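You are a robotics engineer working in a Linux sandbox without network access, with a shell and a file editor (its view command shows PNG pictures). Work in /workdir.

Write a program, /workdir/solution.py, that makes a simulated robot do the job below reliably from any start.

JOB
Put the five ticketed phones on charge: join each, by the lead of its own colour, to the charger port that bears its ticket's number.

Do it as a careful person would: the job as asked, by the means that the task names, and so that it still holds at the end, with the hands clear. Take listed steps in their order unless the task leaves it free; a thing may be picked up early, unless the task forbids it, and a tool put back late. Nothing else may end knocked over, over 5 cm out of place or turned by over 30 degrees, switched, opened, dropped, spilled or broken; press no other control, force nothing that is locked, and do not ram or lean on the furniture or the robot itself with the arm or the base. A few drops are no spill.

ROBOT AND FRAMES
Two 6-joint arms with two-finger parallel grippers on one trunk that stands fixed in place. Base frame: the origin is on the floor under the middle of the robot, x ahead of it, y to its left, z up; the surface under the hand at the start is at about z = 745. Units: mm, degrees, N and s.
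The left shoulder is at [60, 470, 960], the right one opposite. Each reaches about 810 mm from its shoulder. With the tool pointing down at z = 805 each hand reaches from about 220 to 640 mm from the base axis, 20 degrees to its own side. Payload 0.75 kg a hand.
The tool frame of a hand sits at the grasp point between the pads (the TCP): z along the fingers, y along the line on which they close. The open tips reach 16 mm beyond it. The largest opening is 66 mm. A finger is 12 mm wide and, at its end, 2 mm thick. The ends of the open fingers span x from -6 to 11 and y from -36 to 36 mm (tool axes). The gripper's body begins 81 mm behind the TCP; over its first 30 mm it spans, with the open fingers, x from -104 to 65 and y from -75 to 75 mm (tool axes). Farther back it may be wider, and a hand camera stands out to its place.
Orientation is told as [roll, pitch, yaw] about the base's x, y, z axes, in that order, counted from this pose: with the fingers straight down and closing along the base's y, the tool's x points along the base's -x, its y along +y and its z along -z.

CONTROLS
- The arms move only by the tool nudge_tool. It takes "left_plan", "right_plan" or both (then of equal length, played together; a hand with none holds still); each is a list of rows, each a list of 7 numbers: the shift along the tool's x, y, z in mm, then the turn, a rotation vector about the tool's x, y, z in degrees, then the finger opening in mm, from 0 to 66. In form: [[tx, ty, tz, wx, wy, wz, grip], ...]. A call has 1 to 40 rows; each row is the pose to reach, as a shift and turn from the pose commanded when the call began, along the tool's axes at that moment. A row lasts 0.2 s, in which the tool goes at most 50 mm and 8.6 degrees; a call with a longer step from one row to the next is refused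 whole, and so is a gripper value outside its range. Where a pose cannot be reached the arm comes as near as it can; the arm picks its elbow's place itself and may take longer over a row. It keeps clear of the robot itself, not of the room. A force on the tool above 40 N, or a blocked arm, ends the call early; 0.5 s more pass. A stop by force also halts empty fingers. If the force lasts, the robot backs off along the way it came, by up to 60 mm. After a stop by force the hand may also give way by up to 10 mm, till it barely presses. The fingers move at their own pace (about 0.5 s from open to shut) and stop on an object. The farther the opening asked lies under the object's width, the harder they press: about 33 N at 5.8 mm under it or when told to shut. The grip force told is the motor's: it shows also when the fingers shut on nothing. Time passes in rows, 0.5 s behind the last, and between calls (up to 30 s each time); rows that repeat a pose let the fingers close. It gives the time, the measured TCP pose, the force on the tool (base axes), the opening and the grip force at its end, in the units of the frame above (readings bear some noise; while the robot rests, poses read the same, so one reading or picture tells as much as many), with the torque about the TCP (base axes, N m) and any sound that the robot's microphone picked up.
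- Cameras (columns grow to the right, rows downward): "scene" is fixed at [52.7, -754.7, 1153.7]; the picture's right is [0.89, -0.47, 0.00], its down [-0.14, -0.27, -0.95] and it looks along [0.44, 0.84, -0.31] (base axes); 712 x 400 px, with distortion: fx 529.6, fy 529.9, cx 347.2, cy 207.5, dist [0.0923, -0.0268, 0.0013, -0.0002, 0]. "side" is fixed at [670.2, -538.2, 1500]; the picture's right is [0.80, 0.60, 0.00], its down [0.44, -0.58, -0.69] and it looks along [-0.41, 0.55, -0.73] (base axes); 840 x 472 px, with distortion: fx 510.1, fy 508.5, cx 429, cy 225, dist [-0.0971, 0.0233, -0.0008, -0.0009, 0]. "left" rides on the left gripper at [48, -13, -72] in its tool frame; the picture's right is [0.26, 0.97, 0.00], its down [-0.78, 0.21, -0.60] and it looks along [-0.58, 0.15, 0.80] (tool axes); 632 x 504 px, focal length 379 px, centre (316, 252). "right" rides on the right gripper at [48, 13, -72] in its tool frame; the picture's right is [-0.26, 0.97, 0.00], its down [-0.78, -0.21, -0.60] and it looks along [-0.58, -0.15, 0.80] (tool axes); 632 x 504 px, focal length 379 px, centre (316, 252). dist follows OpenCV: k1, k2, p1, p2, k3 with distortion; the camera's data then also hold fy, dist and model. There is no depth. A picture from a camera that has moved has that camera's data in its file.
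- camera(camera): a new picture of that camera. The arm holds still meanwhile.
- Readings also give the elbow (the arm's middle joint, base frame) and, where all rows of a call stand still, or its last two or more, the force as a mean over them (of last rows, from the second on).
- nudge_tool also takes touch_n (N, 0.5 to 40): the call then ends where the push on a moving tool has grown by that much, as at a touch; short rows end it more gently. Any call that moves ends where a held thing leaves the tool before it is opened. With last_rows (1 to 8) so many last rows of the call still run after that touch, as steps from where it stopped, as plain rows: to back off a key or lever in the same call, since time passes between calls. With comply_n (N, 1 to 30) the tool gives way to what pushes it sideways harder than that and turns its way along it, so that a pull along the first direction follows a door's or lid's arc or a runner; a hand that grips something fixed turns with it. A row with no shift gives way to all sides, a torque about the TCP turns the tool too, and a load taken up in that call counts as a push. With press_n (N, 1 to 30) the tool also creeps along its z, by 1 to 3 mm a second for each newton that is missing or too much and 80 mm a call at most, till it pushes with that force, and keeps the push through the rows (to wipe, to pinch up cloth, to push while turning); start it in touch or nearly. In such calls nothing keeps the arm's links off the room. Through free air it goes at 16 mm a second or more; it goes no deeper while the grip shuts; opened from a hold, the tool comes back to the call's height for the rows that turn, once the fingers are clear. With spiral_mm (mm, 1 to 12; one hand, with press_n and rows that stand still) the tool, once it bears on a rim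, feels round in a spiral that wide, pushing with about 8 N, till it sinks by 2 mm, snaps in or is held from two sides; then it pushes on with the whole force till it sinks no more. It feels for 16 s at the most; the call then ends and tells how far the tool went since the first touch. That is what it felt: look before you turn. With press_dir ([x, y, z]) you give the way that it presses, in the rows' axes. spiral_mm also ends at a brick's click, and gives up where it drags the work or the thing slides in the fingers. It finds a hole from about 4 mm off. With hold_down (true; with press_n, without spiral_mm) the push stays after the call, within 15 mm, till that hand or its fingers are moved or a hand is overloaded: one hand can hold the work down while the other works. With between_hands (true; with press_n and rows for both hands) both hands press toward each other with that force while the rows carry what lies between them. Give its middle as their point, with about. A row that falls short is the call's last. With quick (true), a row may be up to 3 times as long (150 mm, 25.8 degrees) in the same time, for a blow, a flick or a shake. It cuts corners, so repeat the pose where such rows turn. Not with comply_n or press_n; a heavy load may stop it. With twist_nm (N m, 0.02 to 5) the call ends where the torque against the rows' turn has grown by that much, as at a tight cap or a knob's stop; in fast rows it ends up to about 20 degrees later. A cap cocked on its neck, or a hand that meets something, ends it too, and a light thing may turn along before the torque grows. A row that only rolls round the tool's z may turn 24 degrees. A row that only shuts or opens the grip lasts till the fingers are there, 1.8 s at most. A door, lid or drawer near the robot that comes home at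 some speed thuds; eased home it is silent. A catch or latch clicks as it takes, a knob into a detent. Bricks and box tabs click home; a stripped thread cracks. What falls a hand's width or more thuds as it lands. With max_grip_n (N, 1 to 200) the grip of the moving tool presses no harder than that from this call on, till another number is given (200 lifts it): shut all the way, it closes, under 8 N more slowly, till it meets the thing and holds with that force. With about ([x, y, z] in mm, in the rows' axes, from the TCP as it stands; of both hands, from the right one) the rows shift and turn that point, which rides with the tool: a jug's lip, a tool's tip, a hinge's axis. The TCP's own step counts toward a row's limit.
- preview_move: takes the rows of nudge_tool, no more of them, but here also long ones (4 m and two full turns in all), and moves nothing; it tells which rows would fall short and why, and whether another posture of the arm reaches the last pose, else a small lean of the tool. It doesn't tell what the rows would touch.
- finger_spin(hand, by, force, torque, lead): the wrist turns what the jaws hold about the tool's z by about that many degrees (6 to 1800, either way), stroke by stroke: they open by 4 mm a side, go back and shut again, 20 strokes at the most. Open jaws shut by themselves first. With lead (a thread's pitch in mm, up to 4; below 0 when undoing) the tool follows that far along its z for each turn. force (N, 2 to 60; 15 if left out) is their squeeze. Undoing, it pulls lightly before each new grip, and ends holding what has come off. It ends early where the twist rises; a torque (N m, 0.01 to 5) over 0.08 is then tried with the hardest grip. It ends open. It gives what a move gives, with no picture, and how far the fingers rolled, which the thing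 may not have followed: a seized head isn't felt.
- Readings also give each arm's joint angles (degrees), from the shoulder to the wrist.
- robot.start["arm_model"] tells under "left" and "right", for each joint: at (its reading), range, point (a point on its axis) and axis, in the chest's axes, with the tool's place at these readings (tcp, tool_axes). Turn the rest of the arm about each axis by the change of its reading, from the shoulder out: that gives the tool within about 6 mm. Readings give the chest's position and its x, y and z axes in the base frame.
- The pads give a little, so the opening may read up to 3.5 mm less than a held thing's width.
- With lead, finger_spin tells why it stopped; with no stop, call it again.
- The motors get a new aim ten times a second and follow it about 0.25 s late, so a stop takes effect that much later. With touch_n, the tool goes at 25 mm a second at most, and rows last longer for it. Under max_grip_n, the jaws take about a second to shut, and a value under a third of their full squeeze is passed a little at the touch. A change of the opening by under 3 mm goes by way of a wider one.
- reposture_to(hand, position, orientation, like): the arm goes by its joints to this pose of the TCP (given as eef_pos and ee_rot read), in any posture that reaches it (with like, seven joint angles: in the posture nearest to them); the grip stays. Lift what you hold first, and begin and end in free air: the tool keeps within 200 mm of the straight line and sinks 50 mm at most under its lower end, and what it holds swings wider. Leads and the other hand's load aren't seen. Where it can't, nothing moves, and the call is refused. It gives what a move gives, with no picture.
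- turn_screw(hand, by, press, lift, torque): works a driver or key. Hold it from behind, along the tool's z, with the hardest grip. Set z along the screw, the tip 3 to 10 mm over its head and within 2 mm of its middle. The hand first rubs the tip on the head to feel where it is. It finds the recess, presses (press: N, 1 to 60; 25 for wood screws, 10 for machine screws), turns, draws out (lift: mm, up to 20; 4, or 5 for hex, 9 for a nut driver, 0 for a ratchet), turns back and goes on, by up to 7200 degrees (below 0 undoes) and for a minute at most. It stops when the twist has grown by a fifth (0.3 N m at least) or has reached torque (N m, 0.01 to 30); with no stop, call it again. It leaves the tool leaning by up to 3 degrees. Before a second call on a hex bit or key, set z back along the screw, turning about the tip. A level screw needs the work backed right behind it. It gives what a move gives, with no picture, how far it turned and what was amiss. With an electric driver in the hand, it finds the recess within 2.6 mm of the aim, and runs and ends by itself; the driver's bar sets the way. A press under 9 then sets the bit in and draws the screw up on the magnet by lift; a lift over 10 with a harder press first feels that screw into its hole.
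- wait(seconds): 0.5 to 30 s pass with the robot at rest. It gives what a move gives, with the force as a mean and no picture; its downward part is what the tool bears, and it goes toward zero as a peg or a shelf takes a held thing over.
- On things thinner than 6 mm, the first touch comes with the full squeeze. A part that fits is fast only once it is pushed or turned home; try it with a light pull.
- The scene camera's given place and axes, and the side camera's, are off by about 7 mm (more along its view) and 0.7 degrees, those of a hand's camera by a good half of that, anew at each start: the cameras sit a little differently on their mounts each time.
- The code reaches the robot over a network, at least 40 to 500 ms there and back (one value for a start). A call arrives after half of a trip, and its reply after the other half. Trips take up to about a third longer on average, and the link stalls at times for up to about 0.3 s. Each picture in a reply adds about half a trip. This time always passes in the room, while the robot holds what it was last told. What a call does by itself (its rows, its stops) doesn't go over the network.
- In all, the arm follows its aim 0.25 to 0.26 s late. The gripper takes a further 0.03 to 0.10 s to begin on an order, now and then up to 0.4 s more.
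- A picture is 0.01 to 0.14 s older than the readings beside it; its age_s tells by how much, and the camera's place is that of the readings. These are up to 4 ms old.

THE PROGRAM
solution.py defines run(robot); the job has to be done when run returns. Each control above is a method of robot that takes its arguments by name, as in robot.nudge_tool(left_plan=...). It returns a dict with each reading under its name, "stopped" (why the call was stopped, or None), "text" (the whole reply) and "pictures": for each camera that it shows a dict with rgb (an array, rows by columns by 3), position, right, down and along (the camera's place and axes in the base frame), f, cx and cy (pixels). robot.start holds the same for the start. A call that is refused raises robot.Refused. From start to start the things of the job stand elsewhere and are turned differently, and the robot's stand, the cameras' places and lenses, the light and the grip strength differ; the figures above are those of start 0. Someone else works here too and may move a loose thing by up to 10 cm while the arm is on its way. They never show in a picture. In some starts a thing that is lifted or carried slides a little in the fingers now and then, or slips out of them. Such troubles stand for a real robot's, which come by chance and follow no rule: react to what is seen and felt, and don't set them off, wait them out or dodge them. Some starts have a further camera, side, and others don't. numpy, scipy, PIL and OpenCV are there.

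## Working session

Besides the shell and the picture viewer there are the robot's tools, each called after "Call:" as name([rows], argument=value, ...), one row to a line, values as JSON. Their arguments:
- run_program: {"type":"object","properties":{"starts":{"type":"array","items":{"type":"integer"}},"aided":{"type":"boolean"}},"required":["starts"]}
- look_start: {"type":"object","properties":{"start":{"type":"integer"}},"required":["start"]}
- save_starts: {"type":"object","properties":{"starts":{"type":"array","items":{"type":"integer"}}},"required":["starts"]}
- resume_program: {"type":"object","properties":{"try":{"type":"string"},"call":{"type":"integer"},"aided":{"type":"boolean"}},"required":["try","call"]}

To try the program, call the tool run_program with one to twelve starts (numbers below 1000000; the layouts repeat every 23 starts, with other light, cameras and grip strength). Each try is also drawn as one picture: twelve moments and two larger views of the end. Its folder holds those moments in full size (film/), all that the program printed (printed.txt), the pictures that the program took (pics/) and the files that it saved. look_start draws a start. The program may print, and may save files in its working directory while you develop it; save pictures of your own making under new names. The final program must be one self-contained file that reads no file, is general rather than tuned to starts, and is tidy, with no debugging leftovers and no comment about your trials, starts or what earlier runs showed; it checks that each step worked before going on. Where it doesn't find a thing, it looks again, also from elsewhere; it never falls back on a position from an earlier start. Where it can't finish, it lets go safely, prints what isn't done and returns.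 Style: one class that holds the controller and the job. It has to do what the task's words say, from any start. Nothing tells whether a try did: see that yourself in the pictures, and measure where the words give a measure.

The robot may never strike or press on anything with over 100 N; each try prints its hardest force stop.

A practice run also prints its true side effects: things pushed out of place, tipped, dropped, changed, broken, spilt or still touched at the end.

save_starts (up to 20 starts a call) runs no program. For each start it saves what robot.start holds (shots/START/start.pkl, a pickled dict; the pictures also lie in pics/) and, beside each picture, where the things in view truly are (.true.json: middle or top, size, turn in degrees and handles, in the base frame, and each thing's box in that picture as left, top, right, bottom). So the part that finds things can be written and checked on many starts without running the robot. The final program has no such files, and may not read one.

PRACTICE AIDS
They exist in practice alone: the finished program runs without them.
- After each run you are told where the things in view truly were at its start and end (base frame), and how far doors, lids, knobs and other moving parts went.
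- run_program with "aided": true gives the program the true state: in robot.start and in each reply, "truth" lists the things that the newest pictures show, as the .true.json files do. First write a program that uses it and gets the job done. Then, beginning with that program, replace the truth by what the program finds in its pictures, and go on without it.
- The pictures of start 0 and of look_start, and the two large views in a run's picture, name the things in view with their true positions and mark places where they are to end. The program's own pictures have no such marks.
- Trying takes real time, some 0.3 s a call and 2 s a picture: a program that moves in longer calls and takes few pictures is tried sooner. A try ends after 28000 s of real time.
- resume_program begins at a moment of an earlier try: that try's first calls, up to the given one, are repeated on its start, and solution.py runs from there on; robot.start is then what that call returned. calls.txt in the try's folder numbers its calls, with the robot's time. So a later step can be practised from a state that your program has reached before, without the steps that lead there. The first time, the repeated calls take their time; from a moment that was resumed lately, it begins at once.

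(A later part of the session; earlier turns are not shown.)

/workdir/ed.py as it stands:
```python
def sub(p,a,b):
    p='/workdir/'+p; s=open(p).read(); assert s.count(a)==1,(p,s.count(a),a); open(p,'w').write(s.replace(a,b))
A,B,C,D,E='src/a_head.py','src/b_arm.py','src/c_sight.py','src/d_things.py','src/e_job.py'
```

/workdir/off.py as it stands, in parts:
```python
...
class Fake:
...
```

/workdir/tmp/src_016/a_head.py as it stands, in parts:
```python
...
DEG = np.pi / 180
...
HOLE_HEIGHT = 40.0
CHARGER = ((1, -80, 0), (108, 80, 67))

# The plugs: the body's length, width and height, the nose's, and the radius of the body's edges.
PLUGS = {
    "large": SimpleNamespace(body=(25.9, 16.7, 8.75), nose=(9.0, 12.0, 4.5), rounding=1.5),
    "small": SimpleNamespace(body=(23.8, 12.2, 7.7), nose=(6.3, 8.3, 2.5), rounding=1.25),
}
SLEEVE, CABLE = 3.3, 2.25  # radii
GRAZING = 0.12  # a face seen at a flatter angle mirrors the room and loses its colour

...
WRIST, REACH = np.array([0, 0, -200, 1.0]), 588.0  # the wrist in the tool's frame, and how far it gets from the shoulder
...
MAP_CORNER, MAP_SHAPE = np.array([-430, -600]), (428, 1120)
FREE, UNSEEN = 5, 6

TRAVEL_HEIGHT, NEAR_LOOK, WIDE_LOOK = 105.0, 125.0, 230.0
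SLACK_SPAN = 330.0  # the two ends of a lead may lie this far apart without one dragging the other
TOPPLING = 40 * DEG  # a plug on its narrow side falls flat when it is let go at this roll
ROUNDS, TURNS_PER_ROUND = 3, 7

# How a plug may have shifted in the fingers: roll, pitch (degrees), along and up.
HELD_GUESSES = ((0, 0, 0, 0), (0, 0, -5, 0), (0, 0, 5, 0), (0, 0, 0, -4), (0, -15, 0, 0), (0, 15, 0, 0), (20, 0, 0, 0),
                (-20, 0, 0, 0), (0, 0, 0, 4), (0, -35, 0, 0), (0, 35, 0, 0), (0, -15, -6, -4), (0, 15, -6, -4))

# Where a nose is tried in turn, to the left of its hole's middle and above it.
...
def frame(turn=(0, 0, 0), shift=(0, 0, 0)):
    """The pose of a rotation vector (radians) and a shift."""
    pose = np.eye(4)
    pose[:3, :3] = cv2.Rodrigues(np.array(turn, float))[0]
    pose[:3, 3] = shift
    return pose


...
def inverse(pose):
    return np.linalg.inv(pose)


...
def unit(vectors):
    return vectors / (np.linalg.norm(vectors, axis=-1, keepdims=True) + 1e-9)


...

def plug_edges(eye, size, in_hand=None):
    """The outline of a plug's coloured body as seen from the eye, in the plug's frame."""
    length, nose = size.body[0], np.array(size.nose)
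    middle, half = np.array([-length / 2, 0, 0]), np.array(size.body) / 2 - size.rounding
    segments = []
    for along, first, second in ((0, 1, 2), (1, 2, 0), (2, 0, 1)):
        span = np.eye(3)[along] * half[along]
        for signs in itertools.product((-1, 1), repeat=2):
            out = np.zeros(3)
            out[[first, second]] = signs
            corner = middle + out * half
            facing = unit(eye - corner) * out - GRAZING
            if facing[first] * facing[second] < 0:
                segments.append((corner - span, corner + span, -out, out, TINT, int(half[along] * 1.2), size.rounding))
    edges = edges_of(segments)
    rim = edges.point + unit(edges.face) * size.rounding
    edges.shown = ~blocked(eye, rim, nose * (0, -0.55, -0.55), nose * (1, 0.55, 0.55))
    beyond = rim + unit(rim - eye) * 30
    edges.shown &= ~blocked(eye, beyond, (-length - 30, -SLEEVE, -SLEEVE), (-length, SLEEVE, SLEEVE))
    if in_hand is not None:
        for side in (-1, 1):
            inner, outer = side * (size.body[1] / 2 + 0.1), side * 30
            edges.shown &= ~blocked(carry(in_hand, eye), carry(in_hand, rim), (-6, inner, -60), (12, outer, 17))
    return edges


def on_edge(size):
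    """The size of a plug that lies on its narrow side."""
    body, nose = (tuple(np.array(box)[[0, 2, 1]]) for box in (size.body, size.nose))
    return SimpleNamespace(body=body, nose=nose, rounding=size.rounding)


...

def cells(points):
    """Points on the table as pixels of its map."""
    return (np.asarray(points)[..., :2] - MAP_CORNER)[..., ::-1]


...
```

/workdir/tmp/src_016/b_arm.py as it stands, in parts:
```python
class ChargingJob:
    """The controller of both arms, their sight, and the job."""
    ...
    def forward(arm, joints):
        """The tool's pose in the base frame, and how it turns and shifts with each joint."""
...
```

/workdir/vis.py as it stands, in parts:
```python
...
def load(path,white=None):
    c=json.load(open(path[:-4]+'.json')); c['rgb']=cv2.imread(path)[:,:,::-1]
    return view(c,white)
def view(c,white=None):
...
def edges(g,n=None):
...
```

View /workdir/start0/pics/000_side.png

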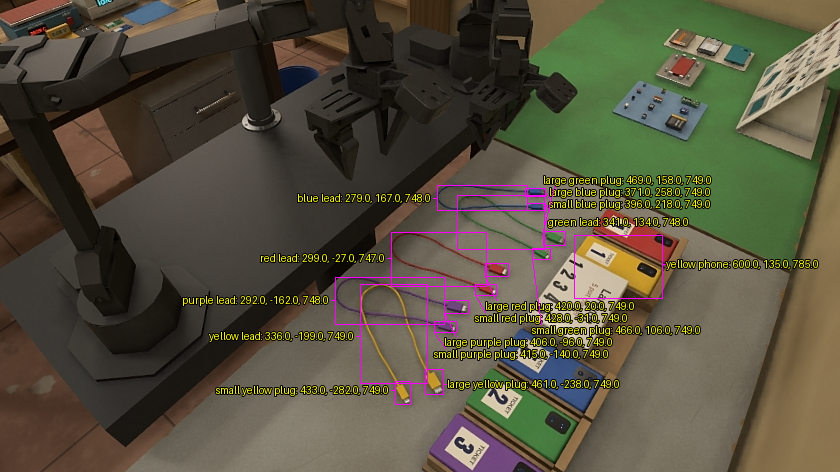

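View /workdir/runs/016_start10/film.png

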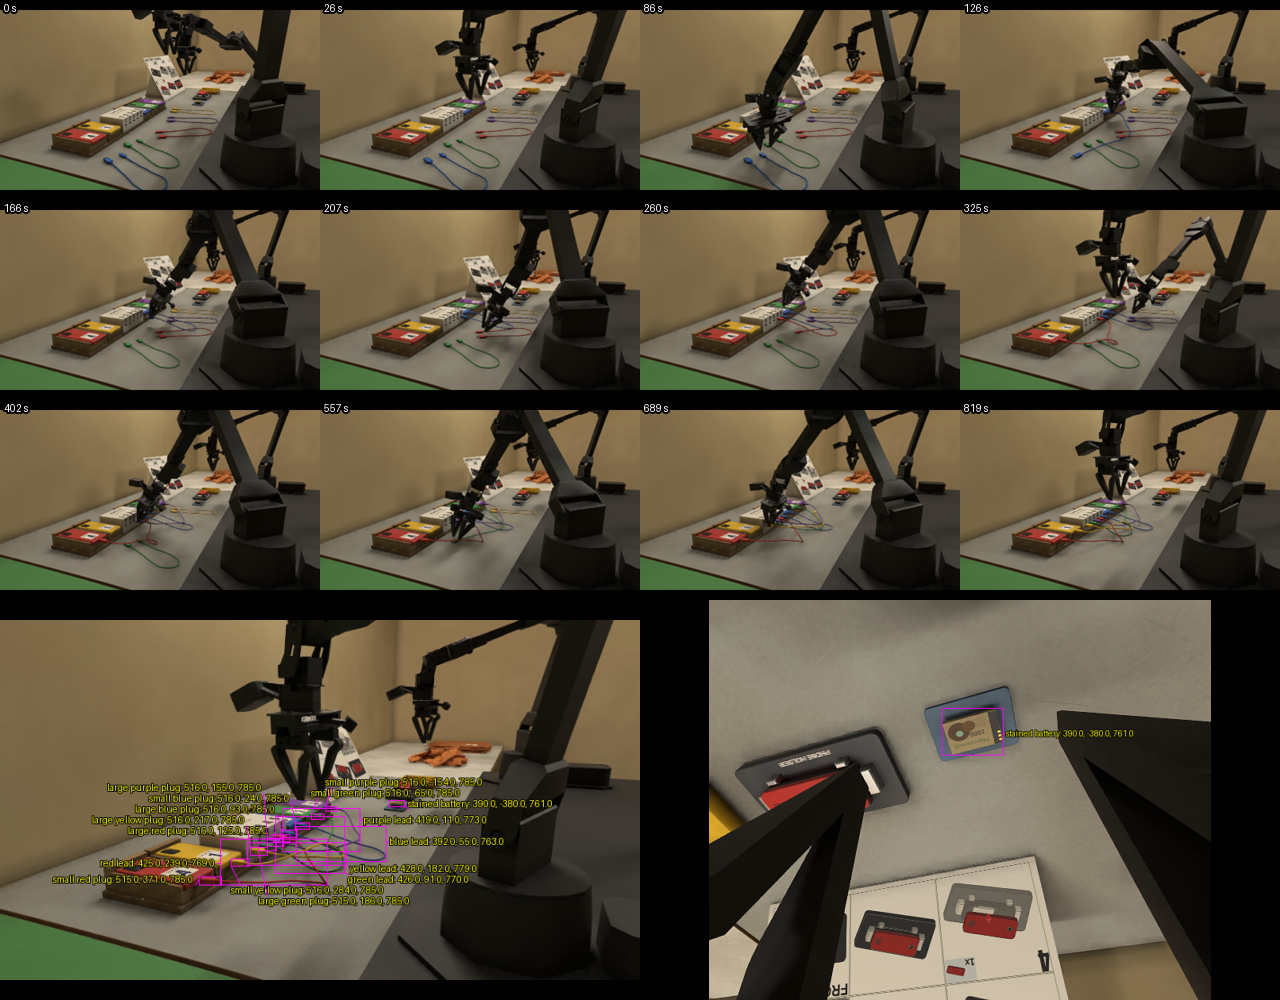

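```bash
cd /workdir && for s in 3 9 4 0; do echo "== $s"; grep -E "^CK| found | leg | grip 0|SETBACK" runs/016_start$s/notes.txt | grep -B4 "did not close" | cut -c1-170 | grep -v -E "^--|SETBACK|^CK" | head -24; done
```

```text
== 3
 found small blue [-153.1 -103.4    3.8] [ -0.6   0.1 -52.6] flat TRUE [-154.7 -103.     7. ] yaw -53.0 tilt 90 z[ 0. 14.]
 leg right direct cost 0.6 grip 0.6 [-13.2   0.   16.6] [  0. -18.   0.] 26.2 body cpu 0.2
 grip 0 -> 13.6 20.7 F [1.5 4.3 6.6]
 found small blue [-155.2 -103.7    4.5] [ -1.2   0.2 -53.3] flat TRUE [-156.7 -104.     7. ] yaw -53.0 tilt 90 z[ 0. 14.]
 leg right direct cost 0.9 grip 0.9 [-13.2   0.   16.6] [  0. -18.   0.] 26.2 body cpu 0.3
 grip 0 -> 13.3 20.0 F [-2.2 -4.4  0.3]
 found small blue [-154.9 -103.5    4.1] [ -0.8  -0.  -52.3] flat TRUE [-156.6 -102.9    7. ] yaw -52.0 tilt 90 z[ 0. 14.]
 leg right direct cost 0.8 grip 0.8 [-13.2   0.   16.6] [  0. -18.   0.] 26.2 body cpu 0.3
 grip 0 -> 13.2 20.0 F [1.7 2.7 3.9]
 found small blue [-153.7 -102.2    4.2] [ -0.9   0.1 -51.3] flat TRUE [-155.5 -101.8    7. ] yaw -51.0 tilt 90 z[ 0. 14.]
 leg right direct cost 1.2 grip 1.2 [-13.2   0.   16.6] [  0. -18.   0.] 20.2 body cpu 0.3
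 grip 0 -> 13.6 19.7 F [0.4 0.7 4. ]
 found small blue [-153.8 -102.1    4.4] [ -1.2   0.2 -50.8] flat TRUE [-155.5 -101.8    7. ] yaw -51.0 tilt 90 z[ 0. 14.]
 leg right direct cost 0.9 grip 0.9 [-16.7   0.   16.6] [  0. -18.   0.] 26.2 body cpu 0.2
 grip 0 -> 13.4 19.9 F [-2.3 -4.4  0. ]
 found small blue [-154.3 -101.6    4.6] [ -1.2   0.2 -51. ] flat TRUE [-155.5 -101.8    7. ] yaw -51.0 tilt 90 z[ 0. 14.]
 leg right direct cost 0.9 grip 0.9 [-16.7   0.   16.6] [  0. -18.   0.] 26.2 body cpu 0.1
 grip 0 -> 13.0 19.9 F [-1.8 -4.5 -0.6]
 found small blue [-100.   -75.1    3.9] [0.8 0.1 4.5] flat TRUE [-101.4  -74.6    6. ] yaw 9.0 tilt 90 z[ 0. 12.]
 leg right relay cost 5.8 grip 2.8 [-48.   -1.1  13. ] [ 0.   0.  -6.4] 15 CABLE cpu 0.0
 leg right relay cost 5.7 grip 2.7 [-27.8  -0.6  13. ] [0.  0.  6.4] 15 CABLE cpu 0.1
 grip 0 -> 2.3 19.8 F [-4.1 -5.6  8.9]
== 9
 found small yellow [ -47.4 -303.9    3.6] [  0.6  -0.3 -54.4] flat TRUE [ -48.1 -304.3    4. ] yaw -56.0 tilt 90 z[0. 8.]
 leg right relay cost 7.3 grip 2.8 [-52.8   0.   13. ] [ 0.  0. -0.] 15 CABLE cpu 0.1
 leg right relay cost 6.7 grip 2.2 [-42.8   0.3  13. ] [ 0.  0. -0.] 15 CABLE cpu 0.1
 grip 0 -> 2.2 22.5 F [-2.3 -1.6  2.8]
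 found small yellow [ -48.6 -302.8    3.5] [  1.2  -0.2 -54.6] flat TRUE [ -49.  -303.2    4. ] yaw -55.0 tilt 90 z[0. 8.]
 leg right relay cost 7.3 grip 2.8 [-62.9  -0.3  13. ] [0.  0.  3.2] 15 CABLE cpu 0.1
 leg right relay cost 7.2 grip 2.7 [-62.9  -0.3  13. ] [0. 0. 0.] 15 CABLE cpu 0.1
 grip 0 -> 2.3 23.5 F [-1.7 -1.5  3.8]
 found small yellow [ -49.1 -302.9    3.7] [  0.5   0.1 -55.3] flat TRUE [ -49.1 -303.3    4. ] yaw -56.0 tilt 90 z[0. 8.]
 leg right relay cost 7.1 grip 2.6 [-52.9   0.3  13. ] [0. 0. 0.] 15 CABLE cpu 0.1
 leg right relay cost 7.0 grip 2.5 [-42.8   0.3  13. ] [0.  0.  3.2] 15 CABLE cpu 0.1
 grip 0 -> 2.0 23.3 F [-2.3 -1.5  0.3]
 found small yellow [ -48.3 -302.4    3.4] [  0.3   0.2 -54.5] flat TRUE [ -49.  -302.2    4. ] yaw -55.0 tilt 90 z[0. 8.]
 leg right relay cost 6.8 grip 2.3 [-42.9  -0.   13. ] [0. 0. 0.] 15 CABLE cpu 0.1
 leg right relay cost 6.9 grip 2.4 [-52.9  -0.   13. ] [0. 0. 0.] 15 CABLE cpu 0.1
 grip 0 -> 2.3 23.0 F [-1.5 -2.2  0.7]
 found small yellow [ -48.5 -302.9    3.3] [ -0.2  -0.  -54. ] flat TRUE [ -48.9 -303.1    4. ] yaw -54.0 tilt 90 z[0. 8.]
 leg right relay cost 7.7 grip 3.2 [-47.8   0.3  13. ] [0.  0.  3.2] 15 CABLE cpu 0.1
 leg right relay cost 7.1 grip 2.6 [-52.8   0.3  13. ] [ 0.  0. -0.] 15 CABLE cpu 0.1
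 grip 0 -> 1.9 22.4 F [-1.7 -1.8  1.8]
== 4
 found small blue [-64.7  39.3   6.1] [  0.8   0.1 -22. ] EDGE TRUE [-62.7  41.2   5. ] yaw -19.0 tilt 83 z[-1. 11.]
 leg left relay cost 7.9 grip 3.4 [-62.9   2.2  10.8] [ 0.   0.  -3.2] 15 CABLE cpu 0.1
 leg left relay cost 8.0 grip 3.5 [-63.2   2.   10.8] [ 0.  0. -0.] 15 CABLE cpu 0.0
 grip 0 -> 1.5 33.4 F [-2.3  1.7  0.6]
 found small blue [-64.3  39.    6.1] [  1.    0.2 -22.9] EDGE TRUE [-62.8  41.    5. ] yaw -20.0 tilt 83 z[-1. 11.]
 leg left relay cost 7.8 grip 3.3 [-69.8  -0.5  13.2] [ -0. -25.  -0.] 15 CABLE cpu 0.0
 leg left relay cost 8.0 grip 3.5 [-78.    0.3  10.8] [ 0.   0.  -3.2] 15 CABLE cpu 0.0
 grip 0 -> 1.6 32.6 F [-1.8  2.   0.4]
 found small blue [-64.2  39.3   6.1] [  0.8   0.2 -22.1] EDGE TRUE [-62.7  41.2   5. ] yaw -19.0 tilt 84 z[-1. 11.]
 leg left relay cost 7.3 grip 2.8 [-63.1  -0.8  10.8] [0.  0.  3.2] 15 CABLE cpu 0.0
 leg left relay cost 7.7 grip 3.2 [-68.1  -0.8  10.8] [0.  0.  6.4] 15 CABLE cpu 0.0
 grip 0 -> 1.4 32.8 F [-2.2  2.3  1. ]
== 0
 found small blue [-29.9  -0.5   3.8] [ 0.  0. 75.] flat TRUE [-44.9 -13.5  42. ] yaw 76.0 tilt 96 z[36. 49.]
 leg right direct cost 2.7 grip 2.7 [-13.2   0.   16.6] [  0. -18.   0.] 20.2 body cpu 0.1
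 leg right relay cost 6.1 grip 3.1 [-53.1  -3.2  13. ] [ 0.   0.  -6.4] 15 CABLE cpu 0.1
 grip 0 -> 0.0 26.5 F [-3.6 -0.6  8.6]
```

```bash
cd /workdir && cat > h0.py <<'EOF'
import re,glob,collections
for f in sorted(glob.glob('runs/01[3-6]_*/notes.txt')):
    out=[]; n=0
    for l in open(f):
        if m:=re.match(r'CK (\d+)',l): n=m[1]
        m=re.match(r' found (\w+) (\w+) .*\] (flat|EDGE) TRUE \[(.*?)\] yaw (\S+) tilt (\S+) z\[(.*?)\]',l)
        if m:
            z=[float(x) for x in m[7].split()]; ext=z[1]-z[0]; flat=8 if m[1]=='small' else 9
            if ext>flat+1.5 or z[0]>2 or m[3]=='EDGE': out.append(f'   #{n} {m[1]} {m[2]} {m[3]} [{m[4]}] yaw {m[5]} tilt {m[6]} z{z}')
            else: out.append(None)
    print(f,len(out)); [print(o) for o in out if o]
EOF
python h0.py
```

```text
runs/013_start0/notes.txt 0
runs/013_start1/notes.txt 0
runs/013_start10/notes.txt 0
runs/013_start2/notes.txt 0
runs/014_start0/notes.txt 0
runs/014_start2/notes.txt 0
runs/015_start0/notes.txt 0
runs/015_start1/notes.txt 0
runs/015_start10/notes.txt 0
runs/015_start2/notes.txt 0
runs/015_start7/notes.txt 0
runs/015_start9/notes.txt 0
runs/016_start0/notes.txt 20
   #215 large yellow flat [-87.  82.   6.] yaw 45.0 tilt 80 z[-2.0, 13.0]
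   #274 small yellow flat [-89.5 -19.5   5. ] yaw 31.0 tilt 86 z[0.0, 10.0]
   #290 small yellow flat [-95.4 -20.6   5. ] yaw 30.0 tilt 85 z[-1.0, 10.0]
   #305 small yellow flat [-93.3 -18.8   5. ] yaw 29.0 tilt 86 z[0.0, 10.0]
   #320 small yellow flat [-94.3 -22.8   5. ] yaw 29.0 tilt 85 z[-1.0, 10.0]
   #337 small yellow flat [-95.7 -18.2   5. ] yaw 33.0 tilt 86 z[0.0, 10.0]
   #352 small yellow flat [-93.3 -23.9   5. ] yaw 28.0 tilt 86 z[0.0, 10.0]
   #556 small blue flat [-44.9 -13.5  42. ] yaw 76.0 tilt 96 z[36.0, 49.0]
   #589 small blue flat [-34.2 -30.4  35. ] yaw 78.0 tilt 138 z[19.0, 50.0]
runs/016_start1/notes.txt 22
   #212 large yellow flat [-131.1  -70.2    5. ] yaw 35.0 tilt 85 z[-1.0, 11.0]
runs/016_start10/notes.txt 14
   #294 small green flat [-102.4 -180.4    5. ] yaw -30.0 tilt 84 z[-1.0, 10.0]
runs/016_start2/notes.txt 25
   #172 small green flat [-112.2  -65.9    5. ] yaw -64.0 tilt 85 z[-1.0, 10.0]
   #189 small green flat [-107.6  -72.6    5. ] yaw -60.0 tilt 86 z[0.0, 10.0]
   #664 small green flat [-166.7  -56.1    5. ] yaw -44.0 tilt 90 z[0.0, 10.0]
runs/016_start3/notes.txt 26
   #42 small blue flat [-154.7 -103.     7. ] yaw -53.0 tilt 90 z[0.0, 14.0]
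   #54 small blue flat [-156.7 -104.     7. ] yaw -53.0 tilt 90 z[0.0, 14.0]
   #64 small blue flat [-156.6 -102.9    7. ] yaw -52.0 tilt 90 z[0.0, 14.0]
   #74 small blue flat [-155.5 -101.8    7. ] yaw -51.0 tilt 90 z[0.0, 14.0]
   #84 small blue flat [-155.5 -101.8    7. ] yaw -51.0 tilt 90 z[0.0, 14.0]
   #94 small blue flat [-155.5 -101.8    7. ] yaw -51.0 tilt 90 z[0.0, 14.0]
   #282 small green flat [-142.4  -22.4    5. ] yaw -73.0 tilt 86 z[-1.0, 10.0]
   #309 small green flat [-142.4  -22.4    5. ] yaw -73.0 tilt 86 z[-1.0, 10.0]
   #469 large green flat [-276.1 -113.4    5. ] yaw -84.0 tilt 86 z[-1.0, 11.0]
   #501 large green flat [-276.1 -113.4    5. ] yaw -84.0 tilt 86 z[-1.0, 11.0]
   #511 large green flat [-276.1 -113.4    5. ] yaw -84.0 tilt 86 z[-1.0, 11.0]
   #524 large green flat [-276.1 -113.4    5. ] yaw -84.0 tilt 86 z[-1.0, 11.0]
   #537 large green flat [-276.1 -113.4    5. ] yaw -84.0 tilt 86 z[-1.0, 11.0]
   #548 large green flat [-276.1 -113.4    5. ] yaw -84.0 tilt 86 z[-1.0, 11.0]
   #579 large yellow flat [-101.1    7.8    5. ] yaw 35.0 tilt 86 z[-1.0, 11.0]
   #721 large purple flat [-87.  -1.   6.] yaw 45.0 tilt 83 z[-1.0, 12.0]
   #777 small blue flat [-101.4  -74.6    6. ] yaw 9.0 tilt 90 z[0.0, 12.0]
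runs/016_start4/notes.txt 23
   #76 small red flat [-139.4  -84.7    5. ] yaw -11.0 tilt 86 z[0.0, 10.0]
   #273 large yellow flat [-164.9  -29.6    7. ] yaw 61.0 tilt 93 z[0.0, 14.0]
   #279 large yellow flat [-164.9  -29.6    7. ] yaw 61.0 tilt 93 z[0.0, 14.0]
   #588 small blue EDGE [-62.7  41.2   5. ] yaw -19.0 tilt 83 z[-1.0, 11.0]
   #621 small blue EDGE [-62.8  41.    5. ] yaw -20.0 tilt 83 z[-1.0, 11.0]
   #634 small blue EDGE [-62.7  41.2   5. ] yaw -19.0 tilt 84 z[-1.0, 11.0]
runs/016_start7/notes.txt 5
   #139 small green flat [-132.5  -60.5    5. ] yaw -59.0 tilt 85 z[-1.0, 10.0]
runs/016_start9/notes.txt 24
   #579 large red flat [ -9.1 106.1   6. ] yaw -70.0 tilt 83 z[-1.0, 12.0]
   #585 large red flat [ -9.1 106.1   6. ] yaw -70.0 tilt 83 z[-1.0, 12.0]
   #587 large red flat [ -9.1 106.1   6. ] yaw -70.0 tilt 83 z[-1.0, 12.0]
   #589 large red flat [ -9.1 106.1   6. ] yaw -70.0 tilt 83 z[-1.0, 12.0]
   #591 large red flat [ -9.1 106.1   6. ] yaw -70.0 tilt 83 z[-1.0, 12.0]
   #593 large red flat [ -9.1 106.1   6. ] yaw -70.0 tilt 83 z[-1.0, 12.0]
   #595 large red flat [ -9.1 106.1   6. ] yaw -70.0 tilt 83 z[-1.0, 12.0]
```

```bash
cd /workdir && ls shots | tr '\n' ' '; python - <<'EOF'
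import json,glob,numpy as np
for s in range(23):
    T={}
    for f in glob.glob(f'shots/{s}/pics/*.true.json'):
        d=json.load(open(f))
        for t in (d if isinstance(d,list) else d.get('things',[])):
            T[t['name']]=t
    out=[]
    for k,t in T.items():
        if 'plug' in k:
            z=np.array(t.get('foot_top_z',[0,0]))-745; flat=8 if 'small' in k else 9
            if z[1]-z[0]>flat+1.5 or z[0]>1.5: out.append((k,z.tolist(),t.get('tilt')))
    print(s,sum('plug' in k for k in T),out)
EOF
```

```text
0 1 10 11 12 13 14 15 16 17 18 19 2 20 21 22 3 4 5 6 7 8 9 0 10 []
1 10 []
2 10 []
3 10 []
4 10 []
5 10 []
6 10 []
7 10 []
8 10 []
9 10 []
10 10 []
11 10 []
12 10 []
13 10 []
14 10 []
15 10 []
16 10 []
17 10 []
18 10 []
19 10 []
20 10 []
21 10 []
22 10 []
```

```bash
cd /workdir && cat > h1.py <<'EOF'
from off import *
job=ChargingJob(Fake(0))
for arm in job.arms:
    print(arm.limits/DEG, arm.rest/DEG, arm.pivots)
arm=job.arms[0]
for e in (30,20,10,5,3,1.5,0,-3,-5,-10):
    q=arm.rest.copy(); q[2]=arm.limits[1][2]-e*DEG
    w=(job.forward(arm,q)[0]@WRIST)[:3]; q[2]=arm.limits[0][2]+e*DEG; w2=(job.forward(arm,q)[0]@WRIST)[:3]
    print(e,np.linalg.norm(w-arm.pivots[1]),np.linalg.norm(w2-arm.pivots[1]))
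EOF
python h1.py; for s in 1 2 4 10; do echo == $s; grep -B5 "cannot reach" runs/016_start$s/notes.txt | cut -c1-175; done | head -60
```

```text
[[-175. -104.    2. -175. -105. -175.]
 [ 175.   70.  178.  175.  126.  175.]] [53.32 23.8  70.64  0.08 86.88 52.99] [[  60.29  469.99  912.  ]
 [  60.29  469.99  960.1 ]
 [ 165.17  329.17 1210.5 ]
 [ 284.23  169.24 1195.  ]
 [ 343.82   89.23 1187.3 ]
 [ 342.22   91.13 1082.6 ]]
[[-175. -104.    2. -175. -105. -175.]
 [ 175.   70.  178.  175.  126.  175.]] [49.88  4.83 77.28  0.   99.06 49.52] [[  60.11 -470.01  912.1 ]
 [  60.11 -470.01  960.1 ]
 [ 114.62 -405.32 1254.  ]
 [ 242.35 -253.85 1281.5 ]
 [ 306.16 -178.16 1295.2 ]
 [ 304.76 -179.76 1190.5 ]]
30 223.50409340751781 595.8989148284395
20 173.60536249124613 603.1207061059953
10 122.40564251573832 605.7528264344438
5 96.44942997827344 605.340127334919
3 86.0194260519981 604.8523166744277
1.5 78.18347028559225 604.3655498797474
0 70.3387215960981 603.7752380256057
-3 54.636155585202104 602.2844015722022
-5 44.17482097631693 601.0611382140397
-10 18.355707291051072 597.2029958419481
== 1
  #491 r t844 [-217.4  -74.1   23.1] [ -0.5 -18.5 -58.4] want [  6 -12  -5] miss [ -1 -11 -33   7  19 -12] F [-0.3 -0.7 -1.8] w 26.1 j5 89 
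     trim to [-217.1  -76.4    4. ] off [0.3 1.2 2.6]
  #492 r t845 [-218.3  -75.9   18.1] [ -0.5 -18.7 -57.9] want [-1 24  7] miss [  10  -54  156  -19 -119   -4] F [1.8 5.  6.1] w 26.1 j5 88 
     trim to [-217.1  -76.4    4. ] off [-0.6 -0.7 -2.3]
 grip 0 -> 11.5 31.5 F [0.5 0.3 3.9]
SETBACK small blue RuntimeError('the right hand cannot reach that far')
--
  #508 r t874 [-218.5  -75.4   18.1] [ -0.5 -18.9 -59.2] want [ 0 28 12] miss [  8  41 -24 -30  38   3] F [1.4 4.4 5.1] w 25.8 j5 89 
     trim to [-217.6  -75.     4. ] off [-0.3 -1.7 -2.4]
  #509 r t875 [-217.9  -73.4   21.7] [ -0.2 -18.6 -59.2] want [  3 -14 -25] miss [ -2  -9  -8   0   4 -13] F [-0.4  0.6 -1.9] w 25.9 j5 89 
     trim to [-217.6  -75.     4. ] off [0.3 0.4 1.3]
 grip 0 -> 11.3 31.4 F [-0.2 -1.6 -0.6]
SETBACK small blue RuntimeError('the right hand cannot reach that far')
== 2
  #330 l t620 [-177.6  -40.5   28.2] [ -0.1 -32.9  54.1] want [16 71 -5] miss [  2  12 -14  -5 -13   0] F [-2.6  4.   0.5] w 30.4 j5 93 
     trim to [-174.8  -35.5   13.2] off [ 0.3 -0.6 -0.6]
  #331 l t621 [-178.6  -39.2   21.4] [  0.5 -33.2  53.7] want [  0 110 -69] miss [  5 -30  53  -2 -10   7] F [-2.1  5.3  1.3] w 30.4 j5 93 
     trim to [-174.8  -35.5    5.2] off [-0.7  0.8  0.6]
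 grip 0 -> 15.7 22.6 F [-1.5  5.8  1.8]
SETBACK large yellow RuntimeError('the left hand cannot reach that far')
--
  #346 l t651 [-190.4  -48.4   27.8] [ -0.7 -24.6  61.4] want [ -7 -22  -2] miss [  3 -81   5   3 -38  -9] F [ 1.7 -5.4 -1.9] w 30.6 j5 90 
     trim to [-190.1  -41.9    4.6] off [ 1.3 -3.9  6.9]
  #347 l t652 [-192.5  -42.8   18.7] [  0.5 -25.7  61.1] want [-5 56 42] miss [  5  26   4 -12  32  15] F [ 1.6 -4.   6.1] w 30.9 j5 90 
     trim to [-190.1  -41.9    4.6] off [-0.9  2.1 -2. ]
 grip 0 -> 15.9 22.7 F [ 1.9 -5.8  6.5]
SETBACK large yellow RuntimeError('the left hand cannot reach that far')
== 4
 spot [-190.   -30.     4.4] [ 0.  0. 20.] cpu 0.0
  #276 l t554 [-200.   365.   214.7] [-0.3  0.   0.1] want [-4290 -5847  6947] miss [  7 -26  16  28   2   2] F [ 2.  -1.   0.1] w 65.9 j5 68 
  #277 r t557 [-185.1  -32.   226.2] [-0.4  0.4  0.6] want [ 3654  4924 -7139] miss [  5 -30 124  14 -36 -58] F [-3.4 -3.7 -2.2] w 65.8 j5 94 
  #278 look r 132 [-0.  0. -0.] [-0.  0.  0.]
  #279 r t562 [-211.2 -371.4  214.7] [ 0.  -0.2 -0.3] want [-3599 -4839  7009] miss [ 35   8  26  -7 -55  69] F [1.9 0.6 0.1] w 65.8 j5 71 
SETBACK large yellow RuntimeError('the left hand cannot reach that far')
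== 10
  #287 r t473 [-179.4 -121.    22.7] [ -0.6 -18.1 -42.7] want [ -3 -15  58] miss [  3  12 -63  -9  65  -1] F [ 2.1  4.7 -1.2] w 26.0 j5 86 
     trim to [-178.8 -121.9    4. ] off [0.1 0.  2.2]
  #288 r t474 [-179.2 -119.8   19.4] [ -0.2 -17.9 -42.9] want [  1  35 -27] miss [ -1 -13  41   5 -74  28] F [-1.8 -2.5  1.5] w 26.1 j5 85 
     trim to [-178.8 -121.9    4. ] off [ 0.4  1.3 -1. ]
 grip 0 -> 11.6 24.8 F [-2.  -2.   2.2]
SETBACK small green RuntimeError('the right hand cannot reach that far')
```

```bash
cd /workdir && cat > p1.py <<'EOF'
from ed import *
sub(A,'''CHARGER = ((1, -80, 0), (108, 80, 67))

# The plugs: the body's length, width and height, the nose's, and the radius of the body's edges.
PLUGS = {
    "large": SimpleNamespace(body=(25.9, 16.7, 8.75), nose=(9.0, 12.0, 4.5), rounding=1.5),
    "small": SimpleNamespace(body=(23.8, 12.2, 7.7), nose=(6.3, 8.3, 2.5), rounding=1.25),
}''','''CHARGER = ((1, -80, 0), (108, 80, 67))
PHONE = (152, 78, 14)

# The plugs: the body's length, width and height, the nose's, the radius of the body's edges, and how far
# (degrees) a hand may be canted sideways at their holes.
PLUGS = {
    "large": SimpleNamespace(body=(25.9, 16.7, 8.75), nose=(9.0, 12.0, 4.5), rounding=1.5, cant=25),
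    "small": SimpleNamespace(body=(23.8, 12.2, 7.7), nose=(6.3, 8.3, 2.5), rounding=1.25, cant=40),
}''')
sub(A,'''FREE, UNSEEN = 5, 6
''','''FREE, UNSEEN = 5, 6
LAYERS = (4, 11, 18, 26, 34, 42, 50)  # the heights at which plugs are sought
''')
sub(A,'''TOPPLING = 40 * DEG  # a plug on its narrow side falls flat when it is let go at this roll
ROUNDS, TURNS_PER_ROUND = 3, 7

# How a plug may have shifted in the fingers: roll, pitch (degrees), along and up.
HELD_GUESSES = ((0, 0, 0, 0), (0, 0, -5, 0), (0, 0, 5, 0), (0, 0, 0, -4), (0, -15, 0, 0), (0, 15, 0, 0), (20, 0, 0, 0),
                (-20, 0, 0, 0), (0, 0, 0, 4), (0, -35, 0, 0), (0, 35, 0, 0), (0, -15, -6, -4), (0, 15, -6, -4))
''','''TURNS, TURNS_IN_A_ROW = 80, 7

# How a plug may have shifted in the fingers: pitch (degrees), along and up.
HELD_GUESSES = ((0, 0, 0), (0, -5, 0), (0, 5, 0), (0, 0, -4), (-15, 0, 0), (15, 0, 0), (0, 0, 4), (-35, 0, 0), (35, 0, 0),
                (-15, -6, -4), (15, -6, -4))
''')
sub(A,'''def plug_edges(eye, size, in_hand=None):
    """The outline of a plug's coloured body as seen from the eye, in the plug's frame."""''','''def plug_edges(eye, size, in_hand=None, opening=0):
    """The outline of a plug's coloured body as seen from the eye, in the plug's frame."""''')
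sub(A,'''            inner, outer = side * (size.body[1] / 2 + 0.1), side * 30''','''            inner, outer = side * (opening / 2 + 0.1), side * 30''')
s=open(A).read()
i=s.index('def on_edge(size):'); j=s.index('def cells(points):')
s=s[:i]+'''def half_span(size, directions):
    """Half the thickness of a plug's body in directions that lie across it."""
    return np.abs(directions[..., 1:]) @ (np.array(size.body[1:]) / 2 - size.rounding) + size.rounding


def plug_stencil(size, rays):
    """Points round a plug's middle, just inside and outside its outline as seen along each ray, and their weights.

    A row tells a point by its place along the plug, the end that it goes with, and its place across the plug, in
    half widths and in mm. The weight is above zero where the lead's colour should show.
    """
    end = size.body[0] / 2
    along = np.linspace(2 - end, end - 2, 7)
    groups = (([(x, 0, side, -1.3 * side) for x in along for side in (-1, 1)], 0.2),
              ([(side * (end - 1.8), side, y, 0) for y in (-0.75, -0.25, 0.25, 0.75) for side in (-1, 1)], 0.12),
              ([(x, 0, 0, 0) for x in along], 0.1),
              ([(x, 0, side, 1.8 * side) for x in along for side in (-1, 1)], -0.2),
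              ([(end + x, 1, 0, y) for x in (1.8, 4, 7) for y in (-3, -1, 1, 3)], -0.18),
              ([(-end - x, -1, 0, side * 5.5) for x in (2, 5) for side in (-1, 1)], -0.08),
              ([(-end - x, -1, 0, 0) for x in (2, 4, 7, 10)], 0.12))
    x, ends, sides, y, weights = np.array([(*row, weight / len(group)) for group, weight in groups for row in group]).T
    across = unit(np.cross(rays, (1, 0, 0)))
    slant = np.minimum(np.abs(rays[:, 0]) / np.hypot(rays[:, 1], rays[:, 2]), 1.5)
    overhang = (half_span(size, np.cross(across, (1, 0, 0))) - 0.5) * slant
    points = (y + np.outer(half_span(size, across), sides))[..., None] * across[:, None]
    points[..., 0] = x + np.outer(overhang, ends)
    return points, weights


def layer(view, height, cell=1):
    """What a picture shows of the loose leads, drawn as a map at some height."""
    to_table = np.array([[0, cell, MAP_CORNER[0]], [cell, 0, MAP_CORNER[1]], [0, 0, height], [0, 0, 1]])
    to_pixels = np.array([[view.focal, 0, view.centre[0], 0], [0, view.focal, view.centre[1], 0], [0, 0, 1, 0]])
    return cv2.warpPerspective(view.loose, to_pixels @ inverse(view.camera) @ to_table,
                               (MAP_SHAPE[1] // cell, MAP_SHAPE[0] // cell),
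                               flags=cv2.INTER_NEAREST | cv2.WARP_INVERSE_MAP, borderValue=UNSEEN)


'''+s[j:]
open(A,'w').write(s)
EOF
python p1.py && grep -n "lies_flat\|on_edge\|TOPPLING\|ROUNDS\|TURNS_PER" src/*.py | cut -c1-150
```

```text
src/a_head.py:326:def lies_flat(size):
src/d_things.py:80:                         for plug in loose for size in (PLUGS[plug.kind], on_edge(PLUGS[plug.kind]))]
src/d_things.py:117:        merit = quality + 0.2 * stayed - 0.04 * (not lies_flat(size)) - plug.seen * min(apart(pose, plug.pose), 150) / 2500
src/e_job.py:121:        leans = {-33: 0, -25: 0.2, -18: 0.5, 0: 0.6} if lies_flat(plug.size) else {0: 0, -18: 1.5, -33: 2}
src/e_job.py:128:                                             plugs_in=lies_flat(plug.size) and lean < 0 and 9 < behind < 20))
src/e_job.py:183:        if not lies_flat(plug.size) and abs(held_at[0, 2]) < 0.1:
src/e_job.py:184:            tippings.insert(0, frame((TOPPLING * (-1) ** plug.toppled, 0, 0)))
src/e_job.py:239:        for size in (PLUGS[plug.kind], on_edge(PLUGS[plug.kind])):
src/e_job.py:263:        plug.pose, plug.size, plug.toppled = level(spot), PLUGS[plug.kind], plug.toppled + (not lies_flat(plug.size))
src/e_job.py:345:        if leg.direct and lies_flat(plug.size):
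src/e_job.py:383:        for _ in range(TURNS_PER_ROUND):
src/e_job.py:398:            for _ in range(ROUNDS):
```

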